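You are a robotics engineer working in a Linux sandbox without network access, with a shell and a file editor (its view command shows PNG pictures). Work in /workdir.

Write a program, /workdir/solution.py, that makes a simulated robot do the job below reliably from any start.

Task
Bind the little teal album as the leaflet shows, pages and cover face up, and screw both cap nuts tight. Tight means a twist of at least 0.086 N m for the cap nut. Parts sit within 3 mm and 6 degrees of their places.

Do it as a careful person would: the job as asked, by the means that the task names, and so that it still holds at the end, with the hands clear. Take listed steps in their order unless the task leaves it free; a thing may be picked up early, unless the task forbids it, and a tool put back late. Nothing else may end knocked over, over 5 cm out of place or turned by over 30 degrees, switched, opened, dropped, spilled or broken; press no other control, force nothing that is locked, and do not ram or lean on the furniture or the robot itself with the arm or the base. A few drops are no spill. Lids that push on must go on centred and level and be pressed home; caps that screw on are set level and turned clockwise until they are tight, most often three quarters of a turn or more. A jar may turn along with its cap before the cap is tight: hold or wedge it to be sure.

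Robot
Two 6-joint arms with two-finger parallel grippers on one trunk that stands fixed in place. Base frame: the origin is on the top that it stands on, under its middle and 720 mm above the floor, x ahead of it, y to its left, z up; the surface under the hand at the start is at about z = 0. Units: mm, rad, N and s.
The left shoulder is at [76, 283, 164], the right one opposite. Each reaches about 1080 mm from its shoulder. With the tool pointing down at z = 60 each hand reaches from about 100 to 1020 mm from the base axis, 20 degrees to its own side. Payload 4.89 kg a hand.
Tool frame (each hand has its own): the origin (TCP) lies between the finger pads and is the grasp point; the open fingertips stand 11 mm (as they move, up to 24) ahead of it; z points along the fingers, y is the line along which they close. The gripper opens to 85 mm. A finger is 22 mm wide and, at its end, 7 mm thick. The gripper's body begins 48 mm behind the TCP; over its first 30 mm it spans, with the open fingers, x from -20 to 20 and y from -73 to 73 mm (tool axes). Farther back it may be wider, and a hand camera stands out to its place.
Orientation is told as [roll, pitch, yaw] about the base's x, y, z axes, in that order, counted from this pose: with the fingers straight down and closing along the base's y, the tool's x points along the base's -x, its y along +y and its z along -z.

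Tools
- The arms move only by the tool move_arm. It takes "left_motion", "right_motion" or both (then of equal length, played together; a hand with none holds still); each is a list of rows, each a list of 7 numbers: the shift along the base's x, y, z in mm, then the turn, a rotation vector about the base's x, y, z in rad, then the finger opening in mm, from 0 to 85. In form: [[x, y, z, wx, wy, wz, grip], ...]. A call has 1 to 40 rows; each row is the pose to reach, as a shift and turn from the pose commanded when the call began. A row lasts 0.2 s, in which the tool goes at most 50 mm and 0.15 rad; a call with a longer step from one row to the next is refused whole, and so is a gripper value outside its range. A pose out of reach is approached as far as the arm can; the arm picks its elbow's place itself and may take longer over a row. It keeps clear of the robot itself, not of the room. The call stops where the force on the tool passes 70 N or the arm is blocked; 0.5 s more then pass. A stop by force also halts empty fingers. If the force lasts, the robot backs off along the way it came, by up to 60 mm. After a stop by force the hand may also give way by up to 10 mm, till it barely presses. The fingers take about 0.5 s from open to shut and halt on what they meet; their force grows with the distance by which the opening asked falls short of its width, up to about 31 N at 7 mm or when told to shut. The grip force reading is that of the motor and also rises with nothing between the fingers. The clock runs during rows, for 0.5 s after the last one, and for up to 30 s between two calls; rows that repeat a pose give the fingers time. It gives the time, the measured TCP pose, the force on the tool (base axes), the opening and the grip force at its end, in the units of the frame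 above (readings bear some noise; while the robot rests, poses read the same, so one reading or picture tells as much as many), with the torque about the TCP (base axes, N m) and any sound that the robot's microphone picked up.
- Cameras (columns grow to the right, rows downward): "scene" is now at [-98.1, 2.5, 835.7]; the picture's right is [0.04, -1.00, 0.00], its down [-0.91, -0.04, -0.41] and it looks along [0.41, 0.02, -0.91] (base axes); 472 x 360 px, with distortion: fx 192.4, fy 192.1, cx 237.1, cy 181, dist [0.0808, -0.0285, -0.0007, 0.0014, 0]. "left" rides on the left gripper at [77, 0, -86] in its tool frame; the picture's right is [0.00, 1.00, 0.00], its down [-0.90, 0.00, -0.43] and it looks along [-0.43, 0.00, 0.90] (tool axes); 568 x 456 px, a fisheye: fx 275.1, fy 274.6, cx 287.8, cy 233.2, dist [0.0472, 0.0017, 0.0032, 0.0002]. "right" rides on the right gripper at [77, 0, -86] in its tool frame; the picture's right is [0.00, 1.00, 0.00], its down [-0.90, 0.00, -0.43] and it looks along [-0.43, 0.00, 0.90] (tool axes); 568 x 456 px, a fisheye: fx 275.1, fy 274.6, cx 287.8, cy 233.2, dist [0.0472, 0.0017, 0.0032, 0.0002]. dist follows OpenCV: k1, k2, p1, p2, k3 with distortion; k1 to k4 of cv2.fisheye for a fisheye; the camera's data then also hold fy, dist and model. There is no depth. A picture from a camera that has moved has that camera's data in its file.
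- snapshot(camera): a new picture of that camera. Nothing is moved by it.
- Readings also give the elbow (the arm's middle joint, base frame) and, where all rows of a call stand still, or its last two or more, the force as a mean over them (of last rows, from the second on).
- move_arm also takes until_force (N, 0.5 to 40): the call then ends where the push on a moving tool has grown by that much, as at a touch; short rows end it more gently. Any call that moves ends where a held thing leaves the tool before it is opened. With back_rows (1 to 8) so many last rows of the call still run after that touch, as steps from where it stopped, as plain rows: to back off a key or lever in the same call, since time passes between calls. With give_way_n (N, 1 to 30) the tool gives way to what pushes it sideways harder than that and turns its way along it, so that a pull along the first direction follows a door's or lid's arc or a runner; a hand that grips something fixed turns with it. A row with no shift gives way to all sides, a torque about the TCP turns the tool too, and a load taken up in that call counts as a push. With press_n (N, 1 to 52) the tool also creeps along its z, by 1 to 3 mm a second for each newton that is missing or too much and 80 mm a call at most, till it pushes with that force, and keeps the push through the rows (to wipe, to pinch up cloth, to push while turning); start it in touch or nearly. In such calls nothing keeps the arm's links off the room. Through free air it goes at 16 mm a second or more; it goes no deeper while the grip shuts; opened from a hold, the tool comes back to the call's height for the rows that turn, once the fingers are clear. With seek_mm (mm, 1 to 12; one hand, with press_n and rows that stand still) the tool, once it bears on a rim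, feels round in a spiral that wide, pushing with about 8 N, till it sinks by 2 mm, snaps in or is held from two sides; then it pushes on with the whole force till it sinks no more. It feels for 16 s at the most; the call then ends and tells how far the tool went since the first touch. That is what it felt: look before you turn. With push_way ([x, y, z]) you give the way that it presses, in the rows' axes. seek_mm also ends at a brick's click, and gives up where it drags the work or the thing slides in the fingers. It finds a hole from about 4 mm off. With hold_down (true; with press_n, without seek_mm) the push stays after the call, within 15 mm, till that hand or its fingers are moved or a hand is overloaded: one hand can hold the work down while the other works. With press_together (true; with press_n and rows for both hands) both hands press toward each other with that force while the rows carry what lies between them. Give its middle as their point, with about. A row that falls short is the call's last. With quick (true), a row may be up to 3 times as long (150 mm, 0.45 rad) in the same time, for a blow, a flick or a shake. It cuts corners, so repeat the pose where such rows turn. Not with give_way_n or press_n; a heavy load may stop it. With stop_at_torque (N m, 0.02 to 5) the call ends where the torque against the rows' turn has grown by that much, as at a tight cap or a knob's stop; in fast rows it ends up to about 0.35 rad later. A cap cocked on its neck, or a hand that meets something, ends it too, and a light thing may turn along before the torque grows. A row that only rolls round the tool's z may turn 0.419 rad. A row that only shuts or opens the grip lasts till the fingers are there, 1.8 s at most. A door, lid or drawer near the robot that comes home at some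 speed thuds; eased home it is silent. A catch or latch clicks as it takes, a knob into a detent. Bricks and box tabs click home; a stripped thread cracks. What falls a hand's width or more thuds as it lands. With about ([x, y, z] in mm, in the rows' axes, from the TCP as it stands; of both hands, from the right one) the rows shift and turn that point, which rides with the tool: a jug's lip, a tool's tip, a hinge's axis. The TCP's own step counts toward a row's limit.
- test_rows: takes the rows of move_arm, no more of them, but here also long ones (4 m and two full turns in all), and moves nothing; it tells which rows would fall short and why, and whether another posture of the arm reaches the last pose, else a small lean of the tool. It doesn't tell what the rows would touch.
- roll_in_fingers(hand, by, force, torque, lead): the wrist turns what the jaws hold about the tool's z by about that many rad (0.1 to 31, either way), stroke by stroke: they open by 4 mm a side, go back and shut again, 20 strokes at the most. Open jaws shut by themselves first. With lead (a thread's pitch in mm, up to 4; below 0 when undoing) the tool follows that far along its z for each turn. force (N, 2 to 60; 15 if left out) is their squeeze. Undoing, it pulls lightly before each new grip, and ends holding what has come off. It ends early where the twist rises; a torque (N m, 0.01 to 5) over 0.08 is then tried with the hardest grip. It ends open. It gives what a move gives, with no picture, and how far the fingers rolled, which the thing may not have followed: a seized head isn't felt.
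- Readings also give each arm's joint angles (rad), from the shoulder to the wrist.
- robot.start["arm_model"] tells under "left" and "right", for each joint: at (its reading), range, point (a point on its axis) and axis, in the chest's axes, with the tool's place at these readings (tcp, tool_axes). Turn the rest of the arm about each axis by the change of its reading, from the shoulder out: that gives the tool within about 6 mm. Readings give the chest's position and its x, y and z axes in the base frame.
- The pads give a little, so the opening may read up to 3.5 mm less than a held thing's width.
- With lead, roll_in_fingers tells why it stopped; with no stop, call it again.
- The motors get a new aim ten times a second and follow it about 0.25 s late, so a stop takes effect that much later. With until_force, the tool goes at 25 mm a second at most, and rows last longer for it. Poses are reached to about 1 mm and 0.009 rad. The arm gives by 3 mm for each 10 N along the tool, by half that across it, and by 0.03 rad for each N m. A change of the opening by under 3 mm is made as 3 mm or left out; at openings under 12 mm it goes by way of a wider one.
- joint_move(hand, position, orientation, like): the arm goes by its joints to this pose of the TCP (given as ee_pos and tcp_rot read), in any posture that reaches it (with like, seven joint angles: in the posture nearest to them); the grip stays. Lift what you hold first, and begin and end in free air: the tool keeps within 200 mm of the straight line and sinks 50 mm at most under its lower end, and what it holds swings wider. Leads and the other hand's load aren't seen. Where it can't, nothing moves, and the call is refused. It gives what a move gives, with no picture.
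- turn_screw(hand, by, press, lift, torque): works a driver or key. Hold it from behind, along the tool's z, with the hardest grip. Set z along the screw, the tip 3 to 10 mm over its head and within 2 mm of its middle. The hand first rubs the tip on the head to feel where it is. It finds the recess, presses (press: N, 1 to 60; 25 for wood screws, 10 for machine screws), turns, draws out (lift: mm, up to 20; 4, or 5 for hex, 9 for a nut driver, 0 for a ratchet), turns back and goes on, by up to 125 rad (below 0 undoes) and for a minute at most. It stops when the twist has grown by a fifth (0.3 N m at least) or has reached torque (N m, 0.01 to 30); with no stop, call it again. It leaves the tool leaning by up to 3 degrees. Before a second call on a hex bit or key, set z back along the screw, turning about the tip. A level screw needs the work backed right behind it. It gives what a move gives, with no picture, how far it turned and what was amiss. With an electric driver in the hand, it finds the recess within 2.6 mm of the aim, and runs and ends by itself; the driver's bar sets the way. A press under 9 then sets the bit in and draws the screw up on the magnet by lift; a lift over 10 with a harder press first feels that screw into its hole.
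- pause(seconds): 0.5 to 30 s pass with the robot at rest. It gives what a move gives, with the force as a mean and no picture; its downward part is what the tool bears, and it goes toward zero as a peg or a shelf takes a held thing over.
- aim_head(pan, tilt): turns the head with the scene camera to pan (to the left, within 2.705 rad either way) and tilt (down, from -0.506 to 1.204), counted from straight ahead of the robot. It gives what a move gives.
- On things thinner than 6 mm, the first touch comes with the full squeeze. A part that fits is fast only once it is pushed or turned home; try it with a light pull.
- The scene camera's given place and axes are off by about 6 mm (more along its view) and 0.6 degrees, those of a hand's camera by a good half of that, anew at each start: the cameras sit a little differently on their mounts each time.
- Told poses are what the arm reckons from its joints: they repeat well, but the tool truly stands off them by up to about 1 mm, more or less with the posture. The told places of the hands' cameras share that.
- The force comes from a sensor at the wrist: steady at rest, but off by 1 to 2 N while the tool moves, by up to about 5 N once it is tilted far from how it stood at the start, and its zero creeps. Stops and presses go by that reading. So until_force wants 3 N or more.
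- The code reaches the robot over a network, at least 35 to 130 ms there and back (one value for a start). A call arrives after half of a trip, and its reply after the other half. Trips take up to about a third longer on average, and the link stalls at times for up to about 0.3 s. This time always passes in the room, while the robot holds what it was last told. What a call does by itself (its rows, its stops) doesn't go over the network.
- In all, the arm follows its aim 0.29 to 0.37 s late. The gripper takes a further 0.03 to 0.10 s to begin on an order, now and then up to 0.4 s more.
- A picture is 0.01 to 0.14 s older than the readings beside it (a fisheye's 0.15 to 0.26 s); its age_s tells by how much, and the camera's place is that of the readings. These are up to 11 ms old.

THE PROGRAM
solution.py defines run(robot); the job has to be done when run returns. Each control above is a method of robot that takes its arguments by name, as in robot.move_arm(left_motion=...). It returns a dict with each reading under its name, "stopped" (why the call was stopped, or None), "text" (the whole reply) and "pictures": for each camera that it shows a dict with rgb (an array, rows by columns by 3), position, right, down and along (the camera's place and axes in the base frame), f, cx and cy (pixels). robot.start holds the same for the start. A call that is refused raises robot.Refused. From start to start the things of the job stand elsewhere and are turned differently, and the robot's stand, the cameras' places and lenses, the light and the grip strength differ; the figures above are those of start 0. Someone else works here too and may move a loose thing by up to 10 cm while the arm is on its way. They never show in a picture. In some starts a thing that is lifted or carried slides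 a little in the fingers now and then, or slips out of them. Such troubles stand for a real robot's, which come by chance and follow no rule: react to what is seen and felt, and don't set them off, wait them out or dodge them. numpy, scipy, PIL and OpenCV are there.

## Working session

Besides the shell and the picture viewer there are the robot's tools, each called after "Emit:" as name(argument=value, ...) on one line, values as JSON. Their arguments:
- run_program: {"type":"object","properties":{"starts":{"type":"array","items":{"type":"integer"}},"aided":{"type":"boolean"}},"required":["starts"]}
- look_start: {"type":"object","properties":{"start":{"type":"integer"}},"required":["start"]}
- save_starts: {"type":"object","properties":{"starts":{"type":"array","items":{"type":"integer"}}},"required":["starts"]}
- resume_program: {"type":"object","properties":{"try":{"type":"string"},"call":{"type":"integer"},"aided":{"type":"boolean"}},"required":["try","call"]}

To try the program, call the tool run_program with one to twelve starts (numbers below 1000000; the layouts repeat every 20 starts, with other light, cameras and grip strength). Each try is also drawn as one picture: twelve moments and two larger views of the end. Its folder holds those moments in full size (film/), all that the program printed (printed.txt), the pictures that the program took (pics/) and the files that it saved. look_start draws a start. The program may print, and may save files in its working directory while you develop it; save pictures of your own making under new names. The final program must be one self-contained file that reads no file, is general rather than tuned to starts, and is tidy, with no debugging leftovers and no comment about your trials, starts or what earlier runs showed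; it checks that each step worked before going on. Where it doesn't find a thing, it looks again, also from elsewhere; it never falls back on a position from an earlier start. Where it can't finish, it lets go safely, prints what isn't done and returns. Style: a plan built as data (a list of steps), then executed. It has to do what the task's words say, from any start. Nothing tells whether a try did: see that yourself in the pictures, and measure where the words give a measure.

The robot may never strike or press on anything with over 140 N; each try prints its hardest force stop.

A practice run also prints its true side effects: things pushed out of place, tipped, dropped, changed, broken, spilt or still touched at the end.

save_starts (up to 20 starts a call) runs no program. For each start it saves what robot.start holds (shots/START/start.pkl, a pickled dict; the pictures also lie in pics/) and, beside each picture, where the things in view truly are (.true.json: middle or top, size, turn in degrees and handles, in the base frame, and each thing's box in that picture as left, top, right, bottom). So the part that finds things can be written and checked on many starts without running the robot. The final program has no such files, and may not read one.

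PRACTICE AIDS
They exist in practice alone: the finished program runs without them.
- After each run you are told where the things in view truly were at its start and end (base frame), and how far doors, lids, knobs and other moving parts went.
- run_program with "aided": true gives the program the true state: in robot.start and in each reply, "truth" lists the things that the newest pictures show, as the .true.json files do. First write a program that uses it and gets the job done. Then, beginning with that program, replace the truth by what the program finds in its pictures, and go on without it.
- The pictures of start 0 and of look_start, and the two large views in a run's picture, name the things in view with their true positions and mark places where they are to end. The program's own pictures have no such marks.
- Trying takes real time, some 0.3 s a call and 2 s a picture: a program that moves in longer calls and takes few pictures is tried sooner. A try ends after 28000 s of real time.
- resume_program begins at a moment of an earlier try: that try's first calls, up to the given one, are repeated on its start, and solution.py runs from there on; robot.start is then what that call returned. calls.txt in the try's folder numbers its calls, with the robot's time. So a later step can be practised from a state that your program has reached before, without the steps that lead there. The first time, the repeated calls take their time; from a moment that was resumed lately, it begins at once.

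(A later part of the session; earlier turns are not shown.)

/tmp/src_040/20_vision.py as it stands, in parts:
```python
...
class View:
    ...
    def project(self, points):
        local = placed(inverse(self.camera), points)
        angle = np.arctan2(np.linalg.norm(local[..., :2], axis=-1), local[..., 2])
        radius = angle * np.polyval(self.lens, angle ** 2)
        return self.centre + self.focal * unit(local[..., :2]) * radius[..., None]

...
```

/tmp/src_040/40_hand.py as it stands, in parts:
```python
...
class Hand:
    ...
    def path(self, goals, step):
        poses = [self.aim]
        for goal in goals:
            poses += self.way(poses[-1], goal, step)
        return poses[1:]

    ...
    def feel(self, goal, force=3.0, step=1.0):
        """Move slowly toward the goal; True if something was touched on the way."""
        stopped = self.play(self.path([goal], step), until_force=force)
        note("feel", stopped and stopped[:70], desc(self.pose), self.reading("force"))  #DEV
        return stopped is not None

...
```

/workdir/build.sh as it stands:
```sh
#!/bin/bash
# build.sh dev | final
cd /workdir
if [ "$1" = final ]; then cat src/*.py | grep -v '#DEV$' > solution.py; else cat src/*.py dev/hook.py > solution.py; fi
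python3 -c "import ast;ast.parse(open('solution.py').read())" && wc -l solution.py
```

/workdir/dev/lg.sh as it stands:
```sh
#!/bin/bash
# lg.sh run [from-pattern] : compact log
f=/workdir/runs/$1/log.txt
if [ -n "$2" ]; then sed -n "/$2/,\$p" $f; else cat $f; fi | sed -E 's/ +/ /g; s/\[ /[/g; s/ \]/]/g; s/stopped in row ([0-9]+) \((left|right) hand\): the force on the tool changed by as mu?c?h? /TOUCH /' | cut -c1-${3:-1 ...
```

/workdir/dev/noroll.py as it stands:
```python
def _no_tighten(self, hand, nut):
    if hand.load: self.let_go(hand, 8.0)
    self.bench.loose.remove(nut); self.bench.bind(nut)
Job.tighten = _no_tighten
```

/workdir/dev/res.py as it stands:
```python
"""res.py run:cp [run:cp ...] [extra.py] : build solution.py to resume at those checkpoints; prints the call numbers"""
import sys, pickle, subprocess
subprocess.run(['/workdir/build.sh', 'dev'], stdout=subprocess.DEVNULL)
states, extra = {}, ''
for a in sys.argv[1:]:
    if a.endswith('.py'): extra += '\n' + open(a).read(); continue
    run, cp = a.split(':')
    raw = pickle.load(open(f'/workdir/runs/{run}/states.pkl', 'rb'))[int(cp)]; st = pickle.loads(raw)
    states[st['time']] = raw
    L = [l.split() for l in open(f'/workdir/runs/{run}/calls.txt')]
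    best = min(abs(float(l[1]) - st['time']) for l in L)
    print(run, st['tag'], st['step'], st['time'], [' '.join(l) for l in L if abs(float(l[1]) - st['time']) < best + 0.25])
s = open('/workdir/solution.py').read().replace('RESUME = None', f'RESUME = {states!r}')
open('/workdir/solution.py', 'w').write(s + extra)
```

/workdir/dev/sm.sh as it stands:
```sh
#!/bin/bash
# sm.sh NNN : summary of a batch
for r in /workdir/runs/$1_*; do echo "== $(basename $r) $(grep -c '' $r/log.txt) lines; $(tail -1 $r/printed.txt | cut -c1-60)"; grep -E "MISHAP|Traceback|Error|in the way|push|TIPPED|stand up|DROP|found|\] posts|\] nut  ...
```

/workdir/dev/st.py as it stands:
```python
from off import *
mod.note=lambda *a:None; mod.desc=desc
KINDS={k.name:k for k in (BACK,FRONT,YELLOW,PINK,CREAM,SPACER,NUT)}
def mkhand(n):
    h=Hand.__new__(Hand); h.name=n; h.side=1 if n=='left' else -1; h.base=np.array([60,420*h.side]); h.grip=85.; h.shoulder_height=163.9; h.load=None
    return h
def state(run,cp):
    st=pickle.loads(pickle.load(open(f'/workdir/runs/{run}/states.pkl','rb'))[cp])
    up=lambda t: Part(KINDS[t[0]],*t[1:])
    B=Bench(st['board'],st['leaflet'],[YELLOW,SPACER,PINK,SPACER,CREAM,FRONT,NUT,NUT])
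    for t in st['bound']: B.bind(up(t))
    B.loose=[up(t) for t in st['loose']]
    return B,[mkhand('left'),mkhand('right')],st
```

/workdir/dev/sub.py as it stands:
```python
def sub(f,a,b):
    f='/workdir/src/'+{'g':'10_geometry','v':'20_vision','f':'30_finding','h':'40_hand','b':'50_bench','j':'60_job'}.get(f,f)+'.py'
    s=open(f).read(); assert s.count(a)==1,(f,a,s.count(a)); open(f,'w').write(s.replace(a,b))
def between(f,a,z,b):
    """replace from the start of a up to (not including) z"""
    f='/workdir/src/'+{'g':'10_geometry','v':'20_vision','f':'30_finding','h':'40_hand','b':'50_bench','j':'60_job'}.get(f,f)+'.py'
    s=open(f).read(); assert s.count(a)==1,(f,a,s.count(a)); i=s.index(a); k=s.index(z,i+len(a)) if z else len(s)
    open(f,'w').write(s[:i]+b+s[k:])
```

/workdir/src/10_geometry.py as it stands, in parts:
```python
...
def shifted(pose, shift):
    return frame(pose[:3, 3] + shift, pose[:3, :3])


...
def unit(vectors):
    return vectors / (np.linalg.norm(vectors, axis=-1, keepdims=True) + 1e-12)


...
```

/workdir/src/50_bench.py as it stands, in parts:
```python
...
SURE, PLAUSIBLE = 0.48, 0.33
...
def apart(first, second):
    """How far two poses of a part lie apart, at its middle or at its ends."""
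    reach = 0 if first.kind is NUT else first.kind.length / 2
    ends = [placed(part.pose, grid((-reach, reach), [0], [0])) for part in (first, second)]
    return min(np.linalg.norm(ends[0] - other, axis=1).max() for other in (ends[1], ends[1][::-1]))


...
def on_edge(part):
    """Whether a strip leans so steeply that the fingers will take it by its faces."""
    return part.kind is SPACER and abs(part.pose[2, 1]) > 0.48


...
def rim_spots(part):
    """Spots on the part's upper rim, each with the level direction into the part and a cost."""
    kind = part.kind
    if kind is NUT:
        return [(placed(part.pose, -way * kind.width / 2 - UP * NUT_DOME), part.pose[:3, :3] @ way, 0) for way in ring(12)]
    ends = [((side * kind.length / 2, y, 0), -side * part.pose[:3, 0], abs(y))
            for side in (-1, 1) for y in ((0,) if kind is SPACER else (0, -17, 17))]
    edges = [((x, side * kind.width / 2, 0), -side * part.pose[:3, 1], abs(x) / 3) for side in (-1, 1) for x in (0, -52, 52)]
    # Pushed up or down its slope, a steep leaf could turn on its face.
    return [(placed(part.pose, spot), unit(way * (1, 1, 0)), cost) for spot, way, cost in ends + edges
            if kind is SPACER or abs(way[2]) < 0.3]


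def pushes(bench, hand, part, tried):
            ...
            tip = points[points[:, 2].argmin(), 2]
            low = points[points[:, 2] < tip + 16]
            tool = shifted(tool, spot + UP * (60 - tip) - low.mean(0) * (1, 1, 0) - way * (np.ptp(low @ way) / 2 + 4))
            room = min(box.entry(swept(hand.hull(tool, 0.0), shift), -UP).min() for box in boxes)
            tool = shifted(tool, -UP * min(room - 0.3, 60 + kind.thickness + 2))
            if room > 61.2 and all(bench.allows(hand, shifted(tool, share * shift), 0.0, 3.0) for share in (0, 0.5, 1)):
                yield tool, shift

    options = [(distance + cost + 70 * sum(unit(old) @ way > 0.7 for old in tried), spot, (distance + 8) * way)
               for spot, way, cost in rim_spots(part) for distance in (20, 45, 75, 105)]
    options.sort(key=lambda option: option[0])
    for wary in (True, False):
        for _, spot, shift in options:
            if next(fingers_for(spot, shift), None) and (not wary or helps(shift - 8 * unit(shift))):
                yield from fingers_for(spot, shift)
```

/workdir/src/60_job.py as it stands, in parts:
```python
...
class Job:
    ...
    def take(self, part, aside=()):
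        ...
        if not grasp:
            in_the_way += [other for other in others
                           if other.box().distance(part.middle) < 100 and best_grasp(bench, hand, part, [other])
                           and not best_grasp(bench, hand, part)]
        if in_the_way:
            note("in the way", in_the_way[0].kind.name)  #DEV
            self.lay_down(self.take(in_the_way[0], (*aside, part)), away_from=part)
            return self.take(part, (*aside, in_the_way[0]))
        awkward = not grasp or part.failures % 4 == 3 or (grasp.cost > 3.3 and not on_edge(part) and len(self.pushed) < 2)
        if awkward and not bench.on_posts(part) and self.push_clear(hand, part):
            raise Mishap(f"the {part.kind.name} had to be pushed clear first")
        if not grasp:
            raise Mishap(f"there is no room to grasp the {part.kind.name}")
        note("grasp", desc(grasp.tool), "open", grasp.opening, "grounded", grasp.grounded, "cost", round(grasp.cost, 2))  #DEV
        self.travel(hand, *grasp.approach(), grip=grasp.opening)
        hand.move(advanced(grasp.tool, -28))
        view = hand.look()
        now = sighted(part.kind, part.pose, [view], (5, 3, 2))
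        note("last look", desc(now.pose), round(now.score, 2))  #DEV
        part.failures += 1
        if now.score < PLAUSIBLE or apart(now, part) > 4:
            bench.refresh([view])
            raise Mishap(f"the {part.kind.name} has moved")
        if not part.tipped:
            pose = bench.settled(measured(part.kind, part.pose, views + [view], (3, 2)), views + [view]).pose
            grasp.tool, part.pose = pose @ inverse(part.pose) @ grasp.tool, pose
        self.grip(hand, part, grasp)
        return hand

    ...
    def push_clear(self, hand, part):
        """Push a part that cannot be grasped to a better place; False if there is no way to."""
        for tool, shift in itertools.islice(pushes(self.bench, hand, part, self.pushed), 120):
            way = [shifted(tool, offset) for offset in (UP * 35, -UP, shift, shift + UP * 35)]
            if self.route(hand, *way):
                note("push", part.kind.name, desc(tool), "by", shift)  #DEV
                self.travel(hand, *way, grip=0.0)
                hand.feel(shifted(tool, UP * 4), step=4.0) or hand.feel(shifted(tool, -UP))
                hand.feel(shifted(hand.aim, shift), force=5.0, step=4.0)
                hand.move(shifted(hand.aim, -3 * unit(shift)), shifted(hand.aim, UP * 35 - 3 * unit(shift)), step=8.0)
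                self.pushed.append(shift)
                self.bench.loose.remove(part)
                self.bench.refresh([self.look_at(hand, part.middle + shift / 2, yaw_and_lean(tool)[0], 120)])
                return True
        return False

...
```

Emit:
run_program(starts=[79,81,82,83,84,85,86,87], aided=true)

```text
start 79: the program ran to its end; ended at 965 s after 671 calls; force stops 0; side effects: none; picture: runs/043_start79/film.png
truly, at the start (base frame, mm): yellow album page middle [404.0, -160.0, 16.0], turned -105.0 degrees; spacer strip middle [304.0, 158.0, 13.0], turned -116.0 degrees; pink album page middle [393.0, 299.0, 16.0], turned 102.0 degrees; spacer strip middle [444.0, -366.0, 8.0], turned -176.0 degrees; cream album page middle [374.0, 55.0, 17.0], turned 92.0 degrees; front cover middle [290.0, -395.0, 18.0], turned -88.0 degrees; cap nut middle [316.0, -196.0, 12.0], turned 135.0 degrees; cap nut middle [213.0, -267.0, 9.0], turned -146.0 degrees; quilt square middle [818.0, -382.0, 160.0], its own corners [[973.0, -210.0, 160.0], [669.0, -228.0, 163.0], [674.0, -534.0, 161.0], [977.0, -518.0, 167.0]], 100% lying open; album leaflet middle [570.0, -65.0, 133.0], turned -90.0 degrees; ironing board middle [820.0, -350.0, -281.0], turned -90.0 degrees; iron heat dial middle [820.0, 45.0, 238.0], turned to 0.0 degrees (shut 0.0, open 270.0); iron middle [820.0, 60.0, 235.0], turned -90.0 degrees; album project board middle [340.0, -65.0, 8.0], turned -90.0 degrees; back cover middle [300.0, -65.0, 20.0], turned -90.0 degrees
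truly, at the end (base frame, mm): yellow album page middle [301.0, -65.0, 11.0], turned -91.0 degrees; pink album page middle [301.0, -66.0, 16.0], turned -90.0 degrees; front cover middle [301.0, -66.0, 23.0], turned -91.0 degrees; cap nut middle [321.0, -26.0, 35.0], turned 149.0 degrees; cap nut middle [321.0, -106.0, 35.0], turned 53.0 degrees; album leaflet middle [570.0, -65.0, 133.0], turned -90.0 degrees
truly, parts that move: iron heat dial turns from 0 (shut) to 270 (open) degrees: 0 at the start, 0 to 0 on the way, 0 at the end
The album is bound.

start 81: the program ran to its end; ended at 1028 s after 757 calls; force stops 0; side effects: none; picture: runs/043_start81/film.png
truly, at the start (base frame, mm): yellow album page middle [369.0, -243.0, 15.0], turned 133.0 degrees; spacer strip middle [319.0, 64.0, 8.0], turned -39.0 degrees; pink album page middle [424.0, 289.0, 14.0], turned 167.0 degrees; spacer strip middle [216.0, -206.0, 7.0], turned -61.0 degrees; cream album page middle [359.0, 152.0, 15.0], turned 136.0 degrees; front cover middle [290.0, -395.0, 18.0], turned -88.0 degrees; cap nut middle [209.0, -158.0, 6.0], turned -73.0 degrees; cap nut middle [346.0, -441.0, 12.0], turned 152.0 degrees; quilt square middle [818.0, -382.0, 160.0], its own corners [[973.0, -210.0, 160.0], [669.0, -228.0, 163.0], [674.0, -534.0, 161.0], [977.0, -518.0, 167.0]], 100% lying open; ironing board middle [820.0, -350.0, -281.0], turned -90.0 degrees; album leaflet middle [570.0, -65.0, 133.0], turned -90.0 degrees; iron heat dial middle [820.0, 45.0, 238.0], turned to 0.0 degrees (shut 0.0, open 270.0); iron middle [820.0, 60.0, 235.0], turned -90.0 degrees; album project board middle [340.0, -65.0, 8.0], turned -90.0 degrees
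truly, at the end (base frame, mm): yellow album page middle [300.0, -64.0, 11.0], turned -90.0 degrees; pink album page middle [301.0, -64.0, 16.0], turned -90.0 degrees; front cover middle [300.0, -64.0, 23.0], turned -91.0 degrees; cap nut middle [320.0, -105.0, 35.0], turned -50.0 degrees; cap nut middle [320.0, -25.0, 35.0], turned -84.0 degrees; album leaflet middle [570.0, -65.0, 133.0], turned -90.0 degrees
truly, parts that move: iron heat dial turns from 0 (shut) to 270 (open) degrees: 0 at the start, 0 to 0 on the way, 0 at the end
The album is bound.

start 82: the program ran to its end; ended at 769 s after 566 calls; force stops 0; side effects: none; picture: runs/043_start82/film.png
truly, at the start (base frame, mm): yellow album page middle [407.0, -160.0, 16.0], turned -93.0 degrees; spacer strip middle [311.0, 63.0, 16.0], turned -167.0 degrees; pink album page middle [362.0, 198.0, 15.0], turned -162.0 degrees; spacer strip middle [246.0, -288.0, 8.0], turned 155.0 degrees; cream album page middle [402.0, 4.0, 13.0], turned -108.0 degrees; front cover middle [290.0, -395.0, 18.0], turned -88.0 degrees; cap nut middle [241.0, -101.0, 12.0], turned 18.0 degrees; cap nut middle [236.0, 8.0, 12.0], turned -162.0 degrees; album leaflet middle [570.0, -65.0, 133.0], turned -90.0 degrees; iron heat dial middle [820.0, 45.0, 238.0], turned to 0.0 degrees (shut 0.0, open 270.0); iron middle [820.0, 60.0, 235.0], turned -90.0 degrees; quilt square middle [818.0, -382.0, 160.0], its own corners [[973.0, -210.0, 160.0], [669.0, -228.0, 163.0], [674.0, -534.0, 161.0], [977.0, -518.0, 167.0]], 100% lying open; album project board middle [340.0, -65.0, 8.0], turned -90.0 degrees; ironing board middle [820.0, -350.0, -281.0], turned -90.0 degrees; back cover middle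 [300.0, -65.0, 20.0], turned -90.0 degrees
truly, at the end (base frame, mm): yellow album page middle [301.0, -66.0, 11.0], turned -90.0 degrees; pink album page middle [301.0, -66.0, 16.0], turned -91.0 degrees; cream album page middle [301.0, -65.0, 20.0], turned -89.0 degrees; front cover middle [300.0, -65.0, 23.0], turned -90.0 degrees; cap nut middle [321.0, -26.0, 35.0], turned 13.0 degrees; cap nut middle [321.0, -106.0, 35.0], turned 99.0 degrees; album leaflet middle [570.0, -65.0, 133.0], turned -90.0 degrees
truly, parts that move: iron heat dial turns from 0 (shut) to 270 (open) degrees: 0 at the start, 0 to 0 on the way, 0 at the end
The album is bound.

start 83: the program ran to its end; ended at 797 s after 539 calls; force stops 0; side effects: none; picture: runs/043_start83/film.png
truly, at the start (base frame, mm): yellow album page middle [351.0, -259.0, 9.0], turned 59.0 degrees; spacer strip middle [300.0, 29.0, 8.0], turned -174.0 degrees; pink album page middle [364.0, 369.0, 11.0], turned 160.0 degrees; spacer strip middle [415.0, -354.0, 15.0], turned -175.0 degrees; cream album page middle [349.0, 100.0, 13.0], turned 145.0 degrees; front cover middle [290.0, -395.0, 18.0], turned -88.0 degrees; cap nut middle [224.0, -14.0, 12.0], turned -30.0 degrees; cap nut middle [455.0, -451.0, 12.0], turned 162.0 degrees; album leaflet middle [570.0, -65.0, 133.0], turned -90.0 degrees; quilt square middle [818.0, -382.0, 160.0], its own corners [[973.0, -210.0, 160.0], [669.0, -228.0, 163.0], [674.0, -534.0, 161.0], [977.0, -518.0, 167.0]], 100% lying open; ironing board middle [820.0, -350.0, -281.0], turned -90.0 degrees; iron heat dial middle [820.0, 45.0, 238.0], turned to 0.0 degrees (shut 0.0, open 270.0); iron middle [820.0, 60.0, 235.0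], turned -90.0 degrees; album project board middle [340.0, -65.0, 8.0], turned -90.0 degrees; back cover middle [300.0, -65.0, 20.0], turned -90.0 degrees
truly, at the end (base frame, mm): yellow album page middle [301.0, -65.0, 11.0], turned -90.0 degrees; pink album page middle [300.0, -65.0, 16.0], turned -90.0 degrees; front cover middle [301.0, -65.0, 23.0], turned -90.0 degrees; cap nut middle [320.0, -105.0, 35.0], turned -140.0 degrees; cap nut middle [320.0, -25.0, 35.0], turned -127.0 degrees; album leaflet middle [570.0, -65.0, 133.0], turned -90.0 degrees
truly, parts that move: iron heat dial turns from 0 (shut) to 270 (open) degrees: 0 at the start, 0 to 0 on the way, 0 at the end
The album is bound.

start 84: the program ran to its end; ended at 898 s after 548 calls; force stops 0; side effects: none; picture: runs/043_start84/film.png
truly, at the start (base frame, mm): yellow album page middle [340.0, -224.0, 14.0], turned 118.0 degrees; spacer strip middle [214.0, -25.0, 6.0], turned 73.0 degrees; pink album page middle [356.0, 285.0, 15.0], turned 41.0 degrees; spacer strip middle [285.0, -262.0, 8.0], turned 107.0 degrees; cream album page middle [350.0, 115.0, 13.0], turned 71.0 degrees; front cover middle [290.0, -395.0, 18.0], turned -88.0 degrees; cap nut middle [248.0, -237.0, 12.0], turned -42.0 degrees; cap nut middle [222.0, -163.0, 12.0], turned 87.0 degrees; iron heat dial middle [820.0, 45.0, 238.0], turned to 0.0 degrees (shut 0.0, open 270.0); quilt square middle [818.0, -382.0, 160.0], its own corners [[973.0, -210.0, 160.0], [669.0, -227.0, 163.0], [674.0, -534.0, 161.0], [977.0, -518.0, 167.0]], 100% lying open; album leaflet middle [570.0, -65.0, 133.0], turned -90.0 degrees; iron middle [820.0, 60.0, 235.0], turned -90.0 degrees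; ironing board middle [820.0, -350.0, -281.0], turned -90.0 degrees; album project board middle [340.0, -65.0, 8.0], turned -90.0 degrees; back cover middle [300.0, -65.0, 20.0], turned -90.0 degrees
truly, at the end (base frame, mm): yellow album page middle [301.0, -74.0, 12.0], turned -90.0 degrees; spacer strip middle [263.0, -55.0, 10.0], turned 93.0 degrees; pink album page middle [301.0, -74.0, 17.0], turned -90.0 degrees; spacer strip middle [320.0, -74.0, 13.0], turned -90.0 degrees; cream album page middle [349.0, 107.0, 13.0], turned 72.0 degrees; front cover middle [291.0, -403.0, 18.0], turned -88.0 degrees; cap nut middle [249.0, -246.0, 12.0], turned -42.0 degrees; cap nut middle [223.0, -172.0, 12.0], turned 87.0 degrees; album leaflet middle [570.0, -65.0, 133.0], turned -90.0 degrees
truly, parts that move: iron heat dial turns from 0 (shut) to 270 (open) degrees: 0 at the start, 0 to 0 on the way, 0 at the end
Stopped: the spacer strip has moved. Not done: thread the spacer strip onto the posts; thread the cream page onto the posts; thread the front cover onto the posts; screw the first cap nut tight; screw the second cap nut tight

start 85: the program ran to its end; ended at 888 s after 611 calls; force stops 0; side effects: none; picture: runs/043_start85/film.png
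truly, at the start (base frame, mm): yellow album page middle [409.0, -210.0, 16.0], turned -80.0 degrees; spacer strip middle [224.0, 64.0, 8.0], turned -27.0 degrees; pink album page middle [339.0, 293.0, 15.0], turned 71.0 degrees; spacer strip middle [310.0, -310.0, 17.0], turned 67.0 degrees; cream album page middle [350.0, 133.0, 14.0], turned 58.0 degrees; front cover middle [290.0, -395.0, 18.0], turned -88.0 degrees; cap nut middle [318.0, -251.0, 12.0], turned 58.0 degrees; cap nut middle [428.0, -379.0, 12.0], turned -35.0 degrees; iron heat dial middle [820.0, 45.0, 238.0], turned to 0.0 degrees (shut 0.0, open 270.0); iron middle [820.0, 60.0, 235.0], turned -90.0 degrees; album leaflet middle [570.0, -65.0, 133.0], turned -90.0 degrees; quilt square middle [818.0, -382.0, 160.0], its own corners [[973.0, -210.0, 160.0], [669.0, -228.0, 163.0], [674.0, -534.0, 161.0], [977.0, -518.0, 167.0]], 100% lying open; album project board middle [340.0, -65.0, 8.0], turned -90.0 degrees; ironing board middle [820.0, -350.0, -281.0], turned -90.0 degrees; back cover middle [300.0, -65.0, 20.0], turned -90.0 degrees
truly, at the end (base frame, mm): yellow album page middle [300.0, -64.0, 11.0], turned -89.0 degrees; pink album page middle [300.0, -64.0, 16.0], turned -89.0 degrees; front cover middle [300.0, -64.0, 23.0], turned -89.0 degrees; cap nut middle [320.0, -25.0, 35.0], turned 83.0 degrees; cap nut middle [320.0, -105.0, 35.0], turned -153.0 degrees; album leaflet middle [570.0, -65.0, 133.0], turned -90.0 degrees
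truly, parts that move: iron heat dial turns from 0 (shut) to 270 (open) degrees: 0 at the start, 0 to 0 on the way, 0 at the end
The album is bound.

start 86: the program ran to its end; ended at 885 s after 602 calls; force stops 0; side effects: none; picture: runs/043_start86/film.png
truly, at the start (base frame, mm): yellow album page middle [395.0, -235.0, 19.0], turned -92.0 degrees; spacer strip middle [404.0, 357.0, 13.0], turned -97.0 degrees; pink album page middle [464.0, 214.0, 11.0], turned -178.0 degrees; spacer strip middle [270.0, -235.0, 8.0], turned 163.0 degrees; cream album page middle [375.0, 98.0, 17.0], turned 101.0 degrees; front cover middle [290.0, -395.0, 18.0], turned -88.0 degrees; cap nut middle [291.0, 115.0, 12.0], turned 30.0 degrees; cap nut middle [395.0, -371.0, 12.0], turned -81.0 degrees; album leaflet middle [570.0, -65.0, 133.0], turned -90.0 degrees; quilt square middle [818.0, -382.0, 160.0], its own corners [[973.0, -210.0, 160.0], [669.0, -228.0, 163.0], [674.0, -534.0, 161.0], [977.0, -518.0, 167.0]], 100% lying open; iron heat dial middle [820.0, 45.0, 238.0], turned to 0.0 degrees (shut 0.0, open 270.0); iron middle [820.0, 60.0, 235.0], turned -90.0 degrees; album project board middle [340.0, -65.0, 8.0], turned -90.0 degrees; ironing board middle [820.0, -350.0, -281.0], turned -90.0 degrees; back cover middle [300.0, -65.0, 20.0], turned -90.0 degrees
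truly, at the end (base frame, mm): yellow album page middle [301.0, -66.0, 11.0], turned -90.0 degrees; pink album page middle [301.0, -66.0, 16.0], turned -90.0 degrees; front cover middle [301.0, -66.0, 23.0], turned -90.0 degrees; cap nut middle [321.0, -106.0, 35.0], turned 50.0 degrees; cap nut middle [321.0, -26.0, 35.0], turned 34.0 degrees; album leaflet middle [570.0, -65.0, 133.0], turned -90.0 degrees
truly, parts that move: iron heat dial turns from 0 (shut) to 270 (open) degrees: 0 at the start, 0 to 0 on the way, 0 at the end
The album is bound.

start 87: the program ran to its end; ended at 770 s after 549 calls; force stops 0; side effects: none; picture: runs/043_start87/film.png
truly, at the start (base frame, mm): yellow album page middle [372.0, -252.0, 18.0], turned 48.0 degrees; spacer strip middle [218.0, 126.0, 7.0], turned 26.0 degrees; pink album page middle [451.0, 314.0, 12.0], turned 2.0 degrees; spacer strip middle [430.0, -382.0, 8.0], turned 107.0 degrees; cream album page middle [384.0, 134.0, 13.0], turned 175.0 degrees; front cover middle [290.0, -395.0, 18.0], turned -88.0 degrees; cap nut middle [224.0, 46.0, 12.0], turned 38.0 degrees; cap nut middle [211.0, -224.0, 6.0], turned -56.0 degrees; album leaflet middle [570.0, -65.0, 133.0], turned -90.0 degrees; iron heat dial middle [820.0, 45.0, 238.0], turned to 0.0 degrees (shut 0.0, open 270.0); iron middle [820.0, 60.0, 235.0], turned -90.0 degrees; quilt square middle [818.0, -382.0, 160.0], its own corners [[973.0, -210.0, 160.0], [669.0, -228.0, 163.0], [674.0, -534.0, 161.0], [977.0, -518.0, 167.0]], 100% lying open; ironing board middle [820.0, -350.0, -281.0], turned -90.0 degrees; album project board middle [340.0, -65.0, 8.0], turned -90.0 degrees; back cover middle [300.0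, -65.0, 20.0], turned -90.0 degrees
truly, at the end (base frame, mm): yellow album page middle [301.0, -64.0, 11.0], turned -90.0 degrees; pink album page middle [301.0, -65.0, 16.0], turned -90.0 degrees; front cover middle [300.0, -65.0, 23.0], turned -90.0 degrees; cap nut middle [321.0, -25.0, 35.0], turned 59.0 degrees; cap nut middle [320.0, -105.0, 35.0], turned 159.0 degrees; album leaflet middle [570.0, -65.0, 133.0], turned -90.0 degrees
truly, parts that move: iron heat dial turns from 0 (shut) to 270 (open) degrees: 0 at the start, 0 to 0 on the way, 0 at the end
The album is bound.
```

```bash
cd /workdir; dev/lg.sh 043_start84 "===== thread the pink" 190 | sed -n '/===== thread the spacer/,$p' | grep -v "<cp" | head -70;  grep -h -E "MISHAP" runs/043_start*/log.txt | sed -E 's/^\[[0-9]+\] //; s/row [0-9]+//; s/(yellow|pink|cream) page/page/' | cut -c1-110 | sort | uniq -c | sort -rn
```

```text
[72] ===== thread the spacer strip onto the posts
[74] inspect spacer strip [214.6 -25.64 8.25] hd -107.12 lean [0.5 -8.9] 0.96 
[74] grasp [210.01 -29.49 30.09] hd 74.24 lean [9.3 -11.6] open 22.0 grounded True cost 0.73
[75] last look [214.23 -25.57 8.8] hd -107.13 lean [0.7 -9.4] 0.97
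[75] feel None [208.28 -30.07 34.] hd 74.58 lean [8.8 -12.6] [-1.0, -0.9, -1.8]
[75] feel TOUCH [209.78 -28.77 29.] hd 74.69 lean [8.9 -12.6] [-0.9, -0.6, -1.9]
[75] gripped opening 14.0 force 19.5 [-0.7, 0.0, 0.6] short -1.24
[76] in hand [0.11 0.07 -21.61] hd -0.87 lean [0.2 -9.4] 0.89 was [-0.24 0. -22.5] hd -0.30 lean [0.2 -9.1] opening 14.0
[76] DROP spacer strip [-18.89 -29.63 58.72] hd -8.28 lean [4.6 0.6]
[76] MISHAP dropped on purpose
[77] board watch ['right'] [-0.43 0.41 -0.] hd 0.01 lean [-0. 0.] 0.93 0.97 [0.9 1. nan 1.]
[78] on posts? [320.81 -65.88 17.18] hd -90.13 lean [-0. -5.3] 0.37 rise [-1.84 -1.8]
[79] found spacer strip [266.11 -45.93 15.1] hd 87.57 lean [-0.4 -41.8] 0.94
[81] inspect spacer strip [266.16 -46.28 15.45] hd 87.52 lean [-0.6 -38.6] 0.97 
[81] push spacer strip [288.85 4.43 43.54] hd -3.45 lean [0. -0.] by [-27.95 1.69 -0.]
[81] feel None [288.78 4.23 47.5] hd -3.47 lean [0.1 -0.] [-0.4, -0.2, -0.2]
[81] feel None [288.68 4.33 42.7] hd -3.47 lean [0.1 -0.] [-0.3, -0.2, -0.4]
[81] feel None [261.18 6.23 42.6] hd -3.47 lean [0.1 -0.] [-0.4, -0.3, -0.4]
[82] found spacer strip [263.76 -46.54 11.01] hd -87.88 lean [1.4 -24.3] 0.97
[82] MISHAP the spacer strip had to be pushed clear first
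[83] board watch ['right'] [-0.26 0.23 0.] hd 0.03 lean [-0. 0.] 0.93 0.95 [0.85 1. nan 1.]
[85] shifted spacer strip [263.76 -46.54 11.01] hd -87.88 lean [1.4 -24.3] to [264.06 -45.97 13.53] hd -87.90 lean [2. -23.9] 0.97
[85] inspect spacer strip [263.85 -46.25 11.72] hd -87.83 lean [0.9 -26.] 0.98 
[85] push spacer strip [260.82 33.69 33.24] hd 92.17 lean [0. -0.] by [1.06 -27.98 0.]
[85] feel None [261.08 33.43 37.3] hd 92.17 lean [-0.1 -0.] [-0.2, -0.1, -0.5]
[85] feel None [261.28 33.43 32.] hd 92.17 lean [-0.1 -0.] [-0.2, -0.4, -0.7]
[85] feel TOUCH [261.18 29.53 31.7] hd 92.17 lean [-0.1 -0.] [-0.4, -0.2, -0.8]
[86] found spacer strip [264.26 -47.41 14.42] hd -87.84 lean [3. -22.1] 0.96
[86] MISHAP the spacer strip had to be pushed clear first
[87] board watch ['right'] [0.98 0.42 -0.] hd 0.06 lean [-0. 0.] 0.93 0.98 [0.95 1. nan 1.]
[88] shifted spacer strip [264.26 -47.41 14.42] hd -87.84 lean [3. -22.1] to [263.61 -47.89 12.22] hd -87.23 lean [2.3 -27.2] 0.99
[89] inspect spacer strip [263.68 -47.53 12.08] hd -87.66 lean [1.1 -22.4] 0.99 
[89] grasp [258.58 21.02 35.33] hd 88.87 lean [-27.1 -7.3] open 22.0 grounded False cost 4.83
[90] last look [263.16 -44.78 13.39] hd -87.79 lean [1.5 -22.6] 0.97
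[90] feel None [258.58 22.63 38.7] hd 89.42 lean [-27. -6.5] [0.8, -0.5, -0.2]
[90] feel None [258.48 20.93 36.1] hd 89.42 lean [-26.9 -6.4] [0.7, -0.5, -0.3]
[90] gripped opening 8.8 force 0.1 [0.7, -0.5, -0.2] short 0.63
[90] MISHAP the fingers did not take hold of the spacer strip
[91] board watch ['right'] [1.12 0.35 -0.] hd -0.00 lean [-0. 0.] 0.93 0.97 [0.9 1. nan 1.]
[93] inspect spacer strip [262.6 -47.4 12.2] hd -87.02 lean [1.4 -23.1] 0.98 
[93] push spacer strip [258.44 32.49 33.24] hd 92.98 lean [0. -0.] by [1.46 -27.96 -0.]
[93] feel None [259.08 32.33 37.3] hd 92.91 lean [-0.1 -0.] [0.0, -0.9, -0.1]
[93] feel None [258.18 32.33 32.] hd 92.91 lean [-0.1 -0.1] [-0.6, -0.2, -0.5]
[93] feel TOUCH [259.08 28.23 32.] hd 92.80 lean [-0.1 -0.1] [-0.2, -0.3, -1.0]
[94] shifted cap nut [222.86 -162.24 18.] hd 0.00 lean [0. 0.] to [222.65 -165.29 19.73] hd 0.00 lean [0. 0.] 0.93
[94] found spacer strip [263.05 -48.89 14.38] hd -87.21 lean [2.9 -17.] 0.94
[94] MISHAP the spacer strip had to be pushed clear first
[95] board watch ['right'] [2.31 0.31 -0.] hd 0.08 lean [0. 0.] 0.93 0.98 [0.95 1. nan 1.]
[96] shifted spacer strip [263.05 -48.89 14.38] hd -87.21 lean [2.9 -17.] to [262.43 -48.79 12.18] hd -86.97 lean [1. -20.1] 0.99
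[97] inspect spacer strip [262.72 -48.77 11.63] hd -87.04 lean [1.1 -21.] 0.98 
[97] grasp [256.97 20. 34.94] hd 89.69 lean [-27.3 -7.2] open 22.0 grounded False cost 5.19
[98] last look [262.27 -44.58 13.9] hd -87.03 lean [1.8 -21.1] 0.94
[98] MISHAP the spacer strip has moved
[99] board watch ['right'] [2.26 0.17 -0.] hd 0.10 lean [0. 0.] 0.93 0.98 [0.95 1. nan 1.]
[101] shifted spacer strip [262.72 -48.77 11.63] hd -87.04 lean [1.1 -21.] to [262.77 -48.58 13.29] hd -87.19 lean [2.2 -20.3] 0.93
[101] inspect spacer strip [262.78 -48.82 11.86] hd -87.10 lean [0.9 -19.7] 0.97 
[101] push spacer strip [258.73 31.07 33.24] hd 92.90 lean [0. -0.] by [1.42 -27.96 0.]
[101] feel None [258.68 30.63 37.3] hd 92.74 lean [0.1 0.1] [0.1, -0.7, -0.8]
[101] feel None [258.88 30.53 32.2] hd 92.74 lean [0.1 0.1] [-0.3, -0.7, -0.7]
[101] feel TOUCH [258.88 26.83 31.7] hd 92.74 lean [0.1 0.1] [-0.3, -0.7, -0.9]
[102] found spacer strip [263.05 -49.41 13.43] hd -87.19 lean [2.5 -17.6] 0.92
[102] MISHAP the spacer strip had to be pushed clear first
[103] board watch ['right'] [2.8 0.17 -0.] hd 0.13 lean [0. 0.] 0.93 0.98 [0.95 1. nan 1.]
[104] shifted spacer strip [263.05 -49.41 13.43] hd -87.19 lean [2.5 -17.6] to [262.4 -49.39 12.08] hd -86.93 lean [1.4 -26.7] 0.99
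[105] shifted spacer strip [262.4 -49.39 12.08] hd -86.93 lean [1.4 -26.7] to [262.9 -49.19 14.42] hd -87.20 lean [2.9 -20.7] 0.95
[105] inspect spacer strip [262.53 -49.47 11.94] hd -86.96 lean [1.3 -23.9] 0.97 
[105] grasp [256.45 19. 34.89] hd 89.32 lean [-27.1 -8.1] open 22.0 grounded False cost 5.0
[106] last look [262.04 -45.18 14.1] hd -86.93 lean [1.9 -22.1] 0.99
[106] MISHAP the spacer strip has moved
[107] board watch ['right'] [2.79 0.26 0.] hd 0.11 lean [0. 0.] 0.93 0.98 [0.95 1. nan 1.]
     59 MISHAP dropped on purpose
      8 MISHAP the spacer strip had to be pushed clear first
      8 MISHAP the cap nut had to be stood level first
      6 MISHAP the spacer strip has moved
      4 MISHAP the spacer strip sits askew in the fingers
      4 MISHAP the right hand was stopped: stopped in  (right hand): the held thing left the tool; the commanded pose 
      4 MISHAP the page had to be pushed clear first
      2 MISHAP the page sits askew in the fingers
      2 MISHAP the fingers did not take hold of the page
      2 MISHAP the cap nut had to be stood upright first
      1 MISHAP the spacer strip is no longer where it was
      1 MISHAP the page has slid in the fingers
      1 MISHAP the fingers met something above the page
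      1 MISHAP the fingers did not take hold of the spacer strip
      1 MISHAP the cap nut had to be pushed clear first
```

```bash
cd /workdir && python3 dev/pv.py 043_start84 1.2 3 79 80 84 85 88 90 100,20,480,380; dev/lg.sh 043_start84 "===== thread the pink" 150 | sed -n '/^\[107\]/,$p' | grep -E "push|TOUCH|MISHAP" | head -40
```

```text
[109] push spacer strip [258.31 30.48 33.24] hd 93.05 lean [0. -0.] by [1.49 -27.96 0.]
[109] feel TOUCH [258.78 26.23 31.3] hd 93.08 lean [-0. 0.2] [0.0, -0.4, -0.4]
[110] MISHAP the spacer strip had to be pushed clear first
[118] MISHAP the spacer strip has moved
[121] push spacer strip [258.41 29.13 33.24] hd 93.08 lean [0. -0.] by [1.5 -27.96 0.]
[121] feel TOUCH [258.58 24.73 31.3] hd 93.03 lean [0.2 0.2] [0.1, -0.1, -0.1]
[122] MISHAP the spacer strip had to be pushed clear first
[126] MISHAP the spacer strip has moved
[129] push spacer strip [258.77 27.57 33.24] hd 93.00 lean [0. -0.] by [1.47 -27.96 -0.]
[129] feel TOUCH [258.88 23.13 32.] hd 92.91 lean [0.2 0.2] [-0.2, -0.2, -0.2]
[130] MISHAP the spacer strip had to be pushed clear first
[134] MISHAP the spacer strip has moved
[137] push spacer strip [258.93 26.46 33.24] hd 92.87 lean [0. -0.] by [1.4 -27.96 0.]
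[137] feel TOUCH [259.08 22.13 31.7] hd 92.91 lean [-0. 0.2] [-0.1, -0.2, -0.3]
[138] MISHAP the spacer strip had to be pushed clear first
[146] MISHAP the spacer strip has moved
```

View /workdir/m.png

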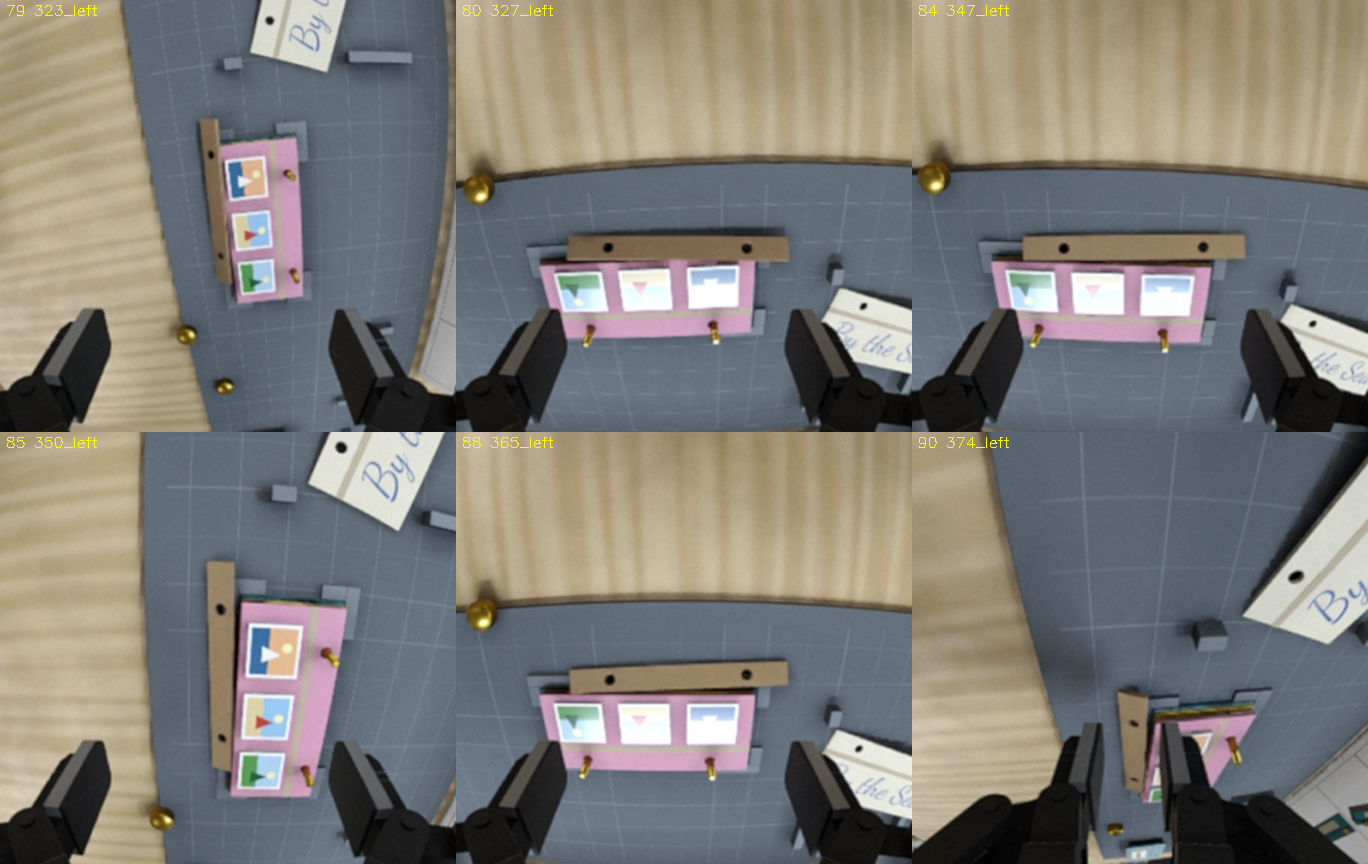

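```bash
cd /workdir && python3 - <<'E'
import sys; sys.path.insert(0,'dev')
from sub import *
sub('b','''for side in (-1, 1) for x in (0, -52, 52)]''','''for side in (-1, 1) for x in (0, -50, 50, -63, 63)]''')
sub('b','''    options = [(distance + cost + 70 * sum(unit(old) @ way > 0.7 for old in tried), spot, (distance + 8) * way)
               for spot, way, cost in rim_spots(part) for distance in (20, 45, 75, 105)]
''','''    def repeats(way):
        return sum(unit(old) @ way > 0.7 for old in tried)

    options = [(distance + cost + 70 * repeats(way), spot, (distance + 8) * way)
               for spot, way, cost in rim_spots(part) for distance in (20, 45, 75, 105) if repeats(way) < 3]
''')
sub('j','''                hand.feel(shifted(hand.aim, shift), force=5.0, step=4.0)
''','''                blocked = hand.feel(shifted(hand.aim, shift), force=5.0, step=4.0)
''')
sub('j','''                self.pushed.append(shift)
''','''                self.pushed += [shift] * (3 if blocked else 1)
''')
sub('j','''        awkward = not grasp or part.failures % 4 == 3 or (grasp.cost > 3.3 and not on_edge(part) and len(self.pushed) < 2)
''','''        poor = grasp and grasp.cost > 3.3 and not on_edge(part)
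        awkward = not grasp or part.failures % 4 == 3 or (poor and (part.failures or len(self.pushed) < 2))
''')
sub('j','''        if now.score < PLAUSIBLE or apart(now, part) > 4:''','''        if now.score < PLAUSIBLE or np.linalg.norm(view.project(now.middle) - view.project(part.middle)) > 9:''')
E
grep -n "cp " runs/043_start84/log.txt | sed -n '8,14p'; grep -n "push spacer\|===== thread the spacer" runs/043_start84/log.txt | head -5; cat dev/t20.py
```

```text
111:   <cp 7 t=335.2>
120:   <cp 8 t=365.3>
140:   <cp 9 t=405.5>
150:   <cp 10 t=432.2>
161:   <cp 11 t=475.9>
171:   <cp 12 t=510.3>
181:   <cp 13 t=533.7>
47:[32] ===== thread the spacer strip onto the posts
139:[72] ===== thread the spacer strip onto the posts
155:[81] push spacer strip [288.85   4.43  43.54] hd -3.45 lean [ 0. -0.] by [-27.95   1.69  -0.  ]
165:[85] push spacer strip [260.82  33.69  33.24] hd 92.17 lean [ 0. -0.] by [  1.06 -27.98   0.  ]
184:[93] push spacer strip [258.44  32.49  33.24] hd 92.98 lean [ 0. -0.] by [  1.46 -27.96  -0.  ]
from st import *
def show(run,cp,kind,hi):
    B,H,st=state(run,cp)
    p=min(B.lying(kind),key=lambda p:np.linalg.norm(p.middle-B.jig[:3,3])); print(run,desc(p.pose)); h=H[hi]
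    t=time.time(); g=best_grasp(B,h,p); print('  grasp',g and (desc(g.tool),g.cost), round(time.time()-t,1))
    tried=[]
    for k in range(3):
        t=time.time(); o=next(pushes(B,h,p,tried),None); print('  push',o and (desc(o[0]),o[1]), round(time.time()-t,1))
        if o: tried.append(o[1])
show('039_start78',-3,PINK,0)
show('039_start70',-3,PINK,1)
show('038_start60',-3,CREAM,0)
for cp in (-3,-8,-13): show('039_start73',cp,SPACER,0)
```

```bash
cd /workdir && python3 dev/res.py 043_start84:10 dev/noroll.py
```

```text
043_start84 mishap 4 432.2 ['278 432.2 s move_arm', '279 432.3 s snapshot']
```

Emit:
resume_program(try="043_start84", call=278, aided=true)

```text
start 84: the program ran to its end; ended at 753 s after 210 calls; force stops 0; side effects: none; picture: runs/044_start84/film.png
truly, at the start (base frame, mm): yellow album page middle [340.0, -224.0, 14.0], turned 118.0 degrees; spacer strip middle [214.0, -25.0, 6.0], turned 73.0 degrees; pink album page middle [356.0, 285.0, 15.0], turned 41.0 degrees; spacer strip middle [285.0, -262.0, 8.0], turned 107.0 degrees; cream album page middle [350.0, 115.0, 13.0], turned 71.0 degrees; front cover middle [290.0, -395.0, 18.0], turned -88.0 degrees; cap nut middle [248.0, -237.0, 12.0], turned -42.0 degrees; cap nut middle [222.0, -163.0, 12.0], turned 87.0 degrees; iron heat dial middle [820.0, 45.0, 238.0], turned to 0.0 degrees (shut 0.0, open 270.0); quilt square middle [818.0, -382.0, 160.0], its own corners [[973.0, -210.0, 160.0], [669.0, -227.0, 163.0], [674.0, -534.0, 161.0], [977.0, -518.0, 167.0]], 100% lying open; album leaflet middle [570.0, -65.0, 133.0], turned -90.0 degrees; iron middle [820.0, 60.0, 235.0], turned -90.0 degrees; ironing board middle [820.0, -350.0, -281.0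], turned -90.0 degrees; album project board middle [340.0, -65.0, 8.0], turned -90.0 degrees; back cover middle [300.0, -65.0, 20.0], turned -90.0 degrees
truly, at the end (base frame, mm): yellow album page middle [301.0, -65.0, 11.0], turned -90.0 degrees; pink album page middle [300.0, -66.0, 16.0], turned -90.0 degrees; cream album page middle [301.0, -66.0, 20.0], turned -90.0 degrees; front cover middle [301.0, -65.0, 23.0], turned -90.0 degrees; cap nut middle [320.0, -25.0, 35.0], turned -17.0 degrees; cap nut middle [320.0, -105.0, 35.0], turned 88.0 degrees; album leaflet middle [570.0, -65.0, 133.0], turned -90.0 degrees
truly, parts that move: iron heat dial turns from 0 (shut) to 270 (open) degrees: 0 at the start, 0 to 0 on the way, 0 at the end
The album is bound.
```

```bash
cd /workdir && dev/sm.sh 044 | head -20; ./build.sh dev; cp -r src /tmp/src_045
```

```text
== 044_start84 125 lines; The album is bound.
[2] found spacer strip [266.2 -46.28 13.94] hd 87.65 lean [ -0.5 -40.1] 0.99
[4] push spacer strip [288.68 9.32 41.51] hd -93.14 lean [-20. 1.1] by [-27.96 1.53 -0. ]
[5] found spacer strip [263.71 -45.92 10.85] hd 91.84 lean [ 1.2 -14.3] 0.98
[5] MISHAP the spacer strip had to be pushed clear first
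[7] push spacer strip [282.74 17.62 33.24] hd 1.90 lean [ 0. -0.] by [-27.98 -0.93 -0. ]
[8] found spacer strip [256.44 -46.08 8.66] hd -82.67 lean [0. 0.6] 0.94
[8] MISHAP the spacer strip had to be pushed clear first
[12] MISHAP the spacer strip sits askew in the fingers
1940 solution.py
```

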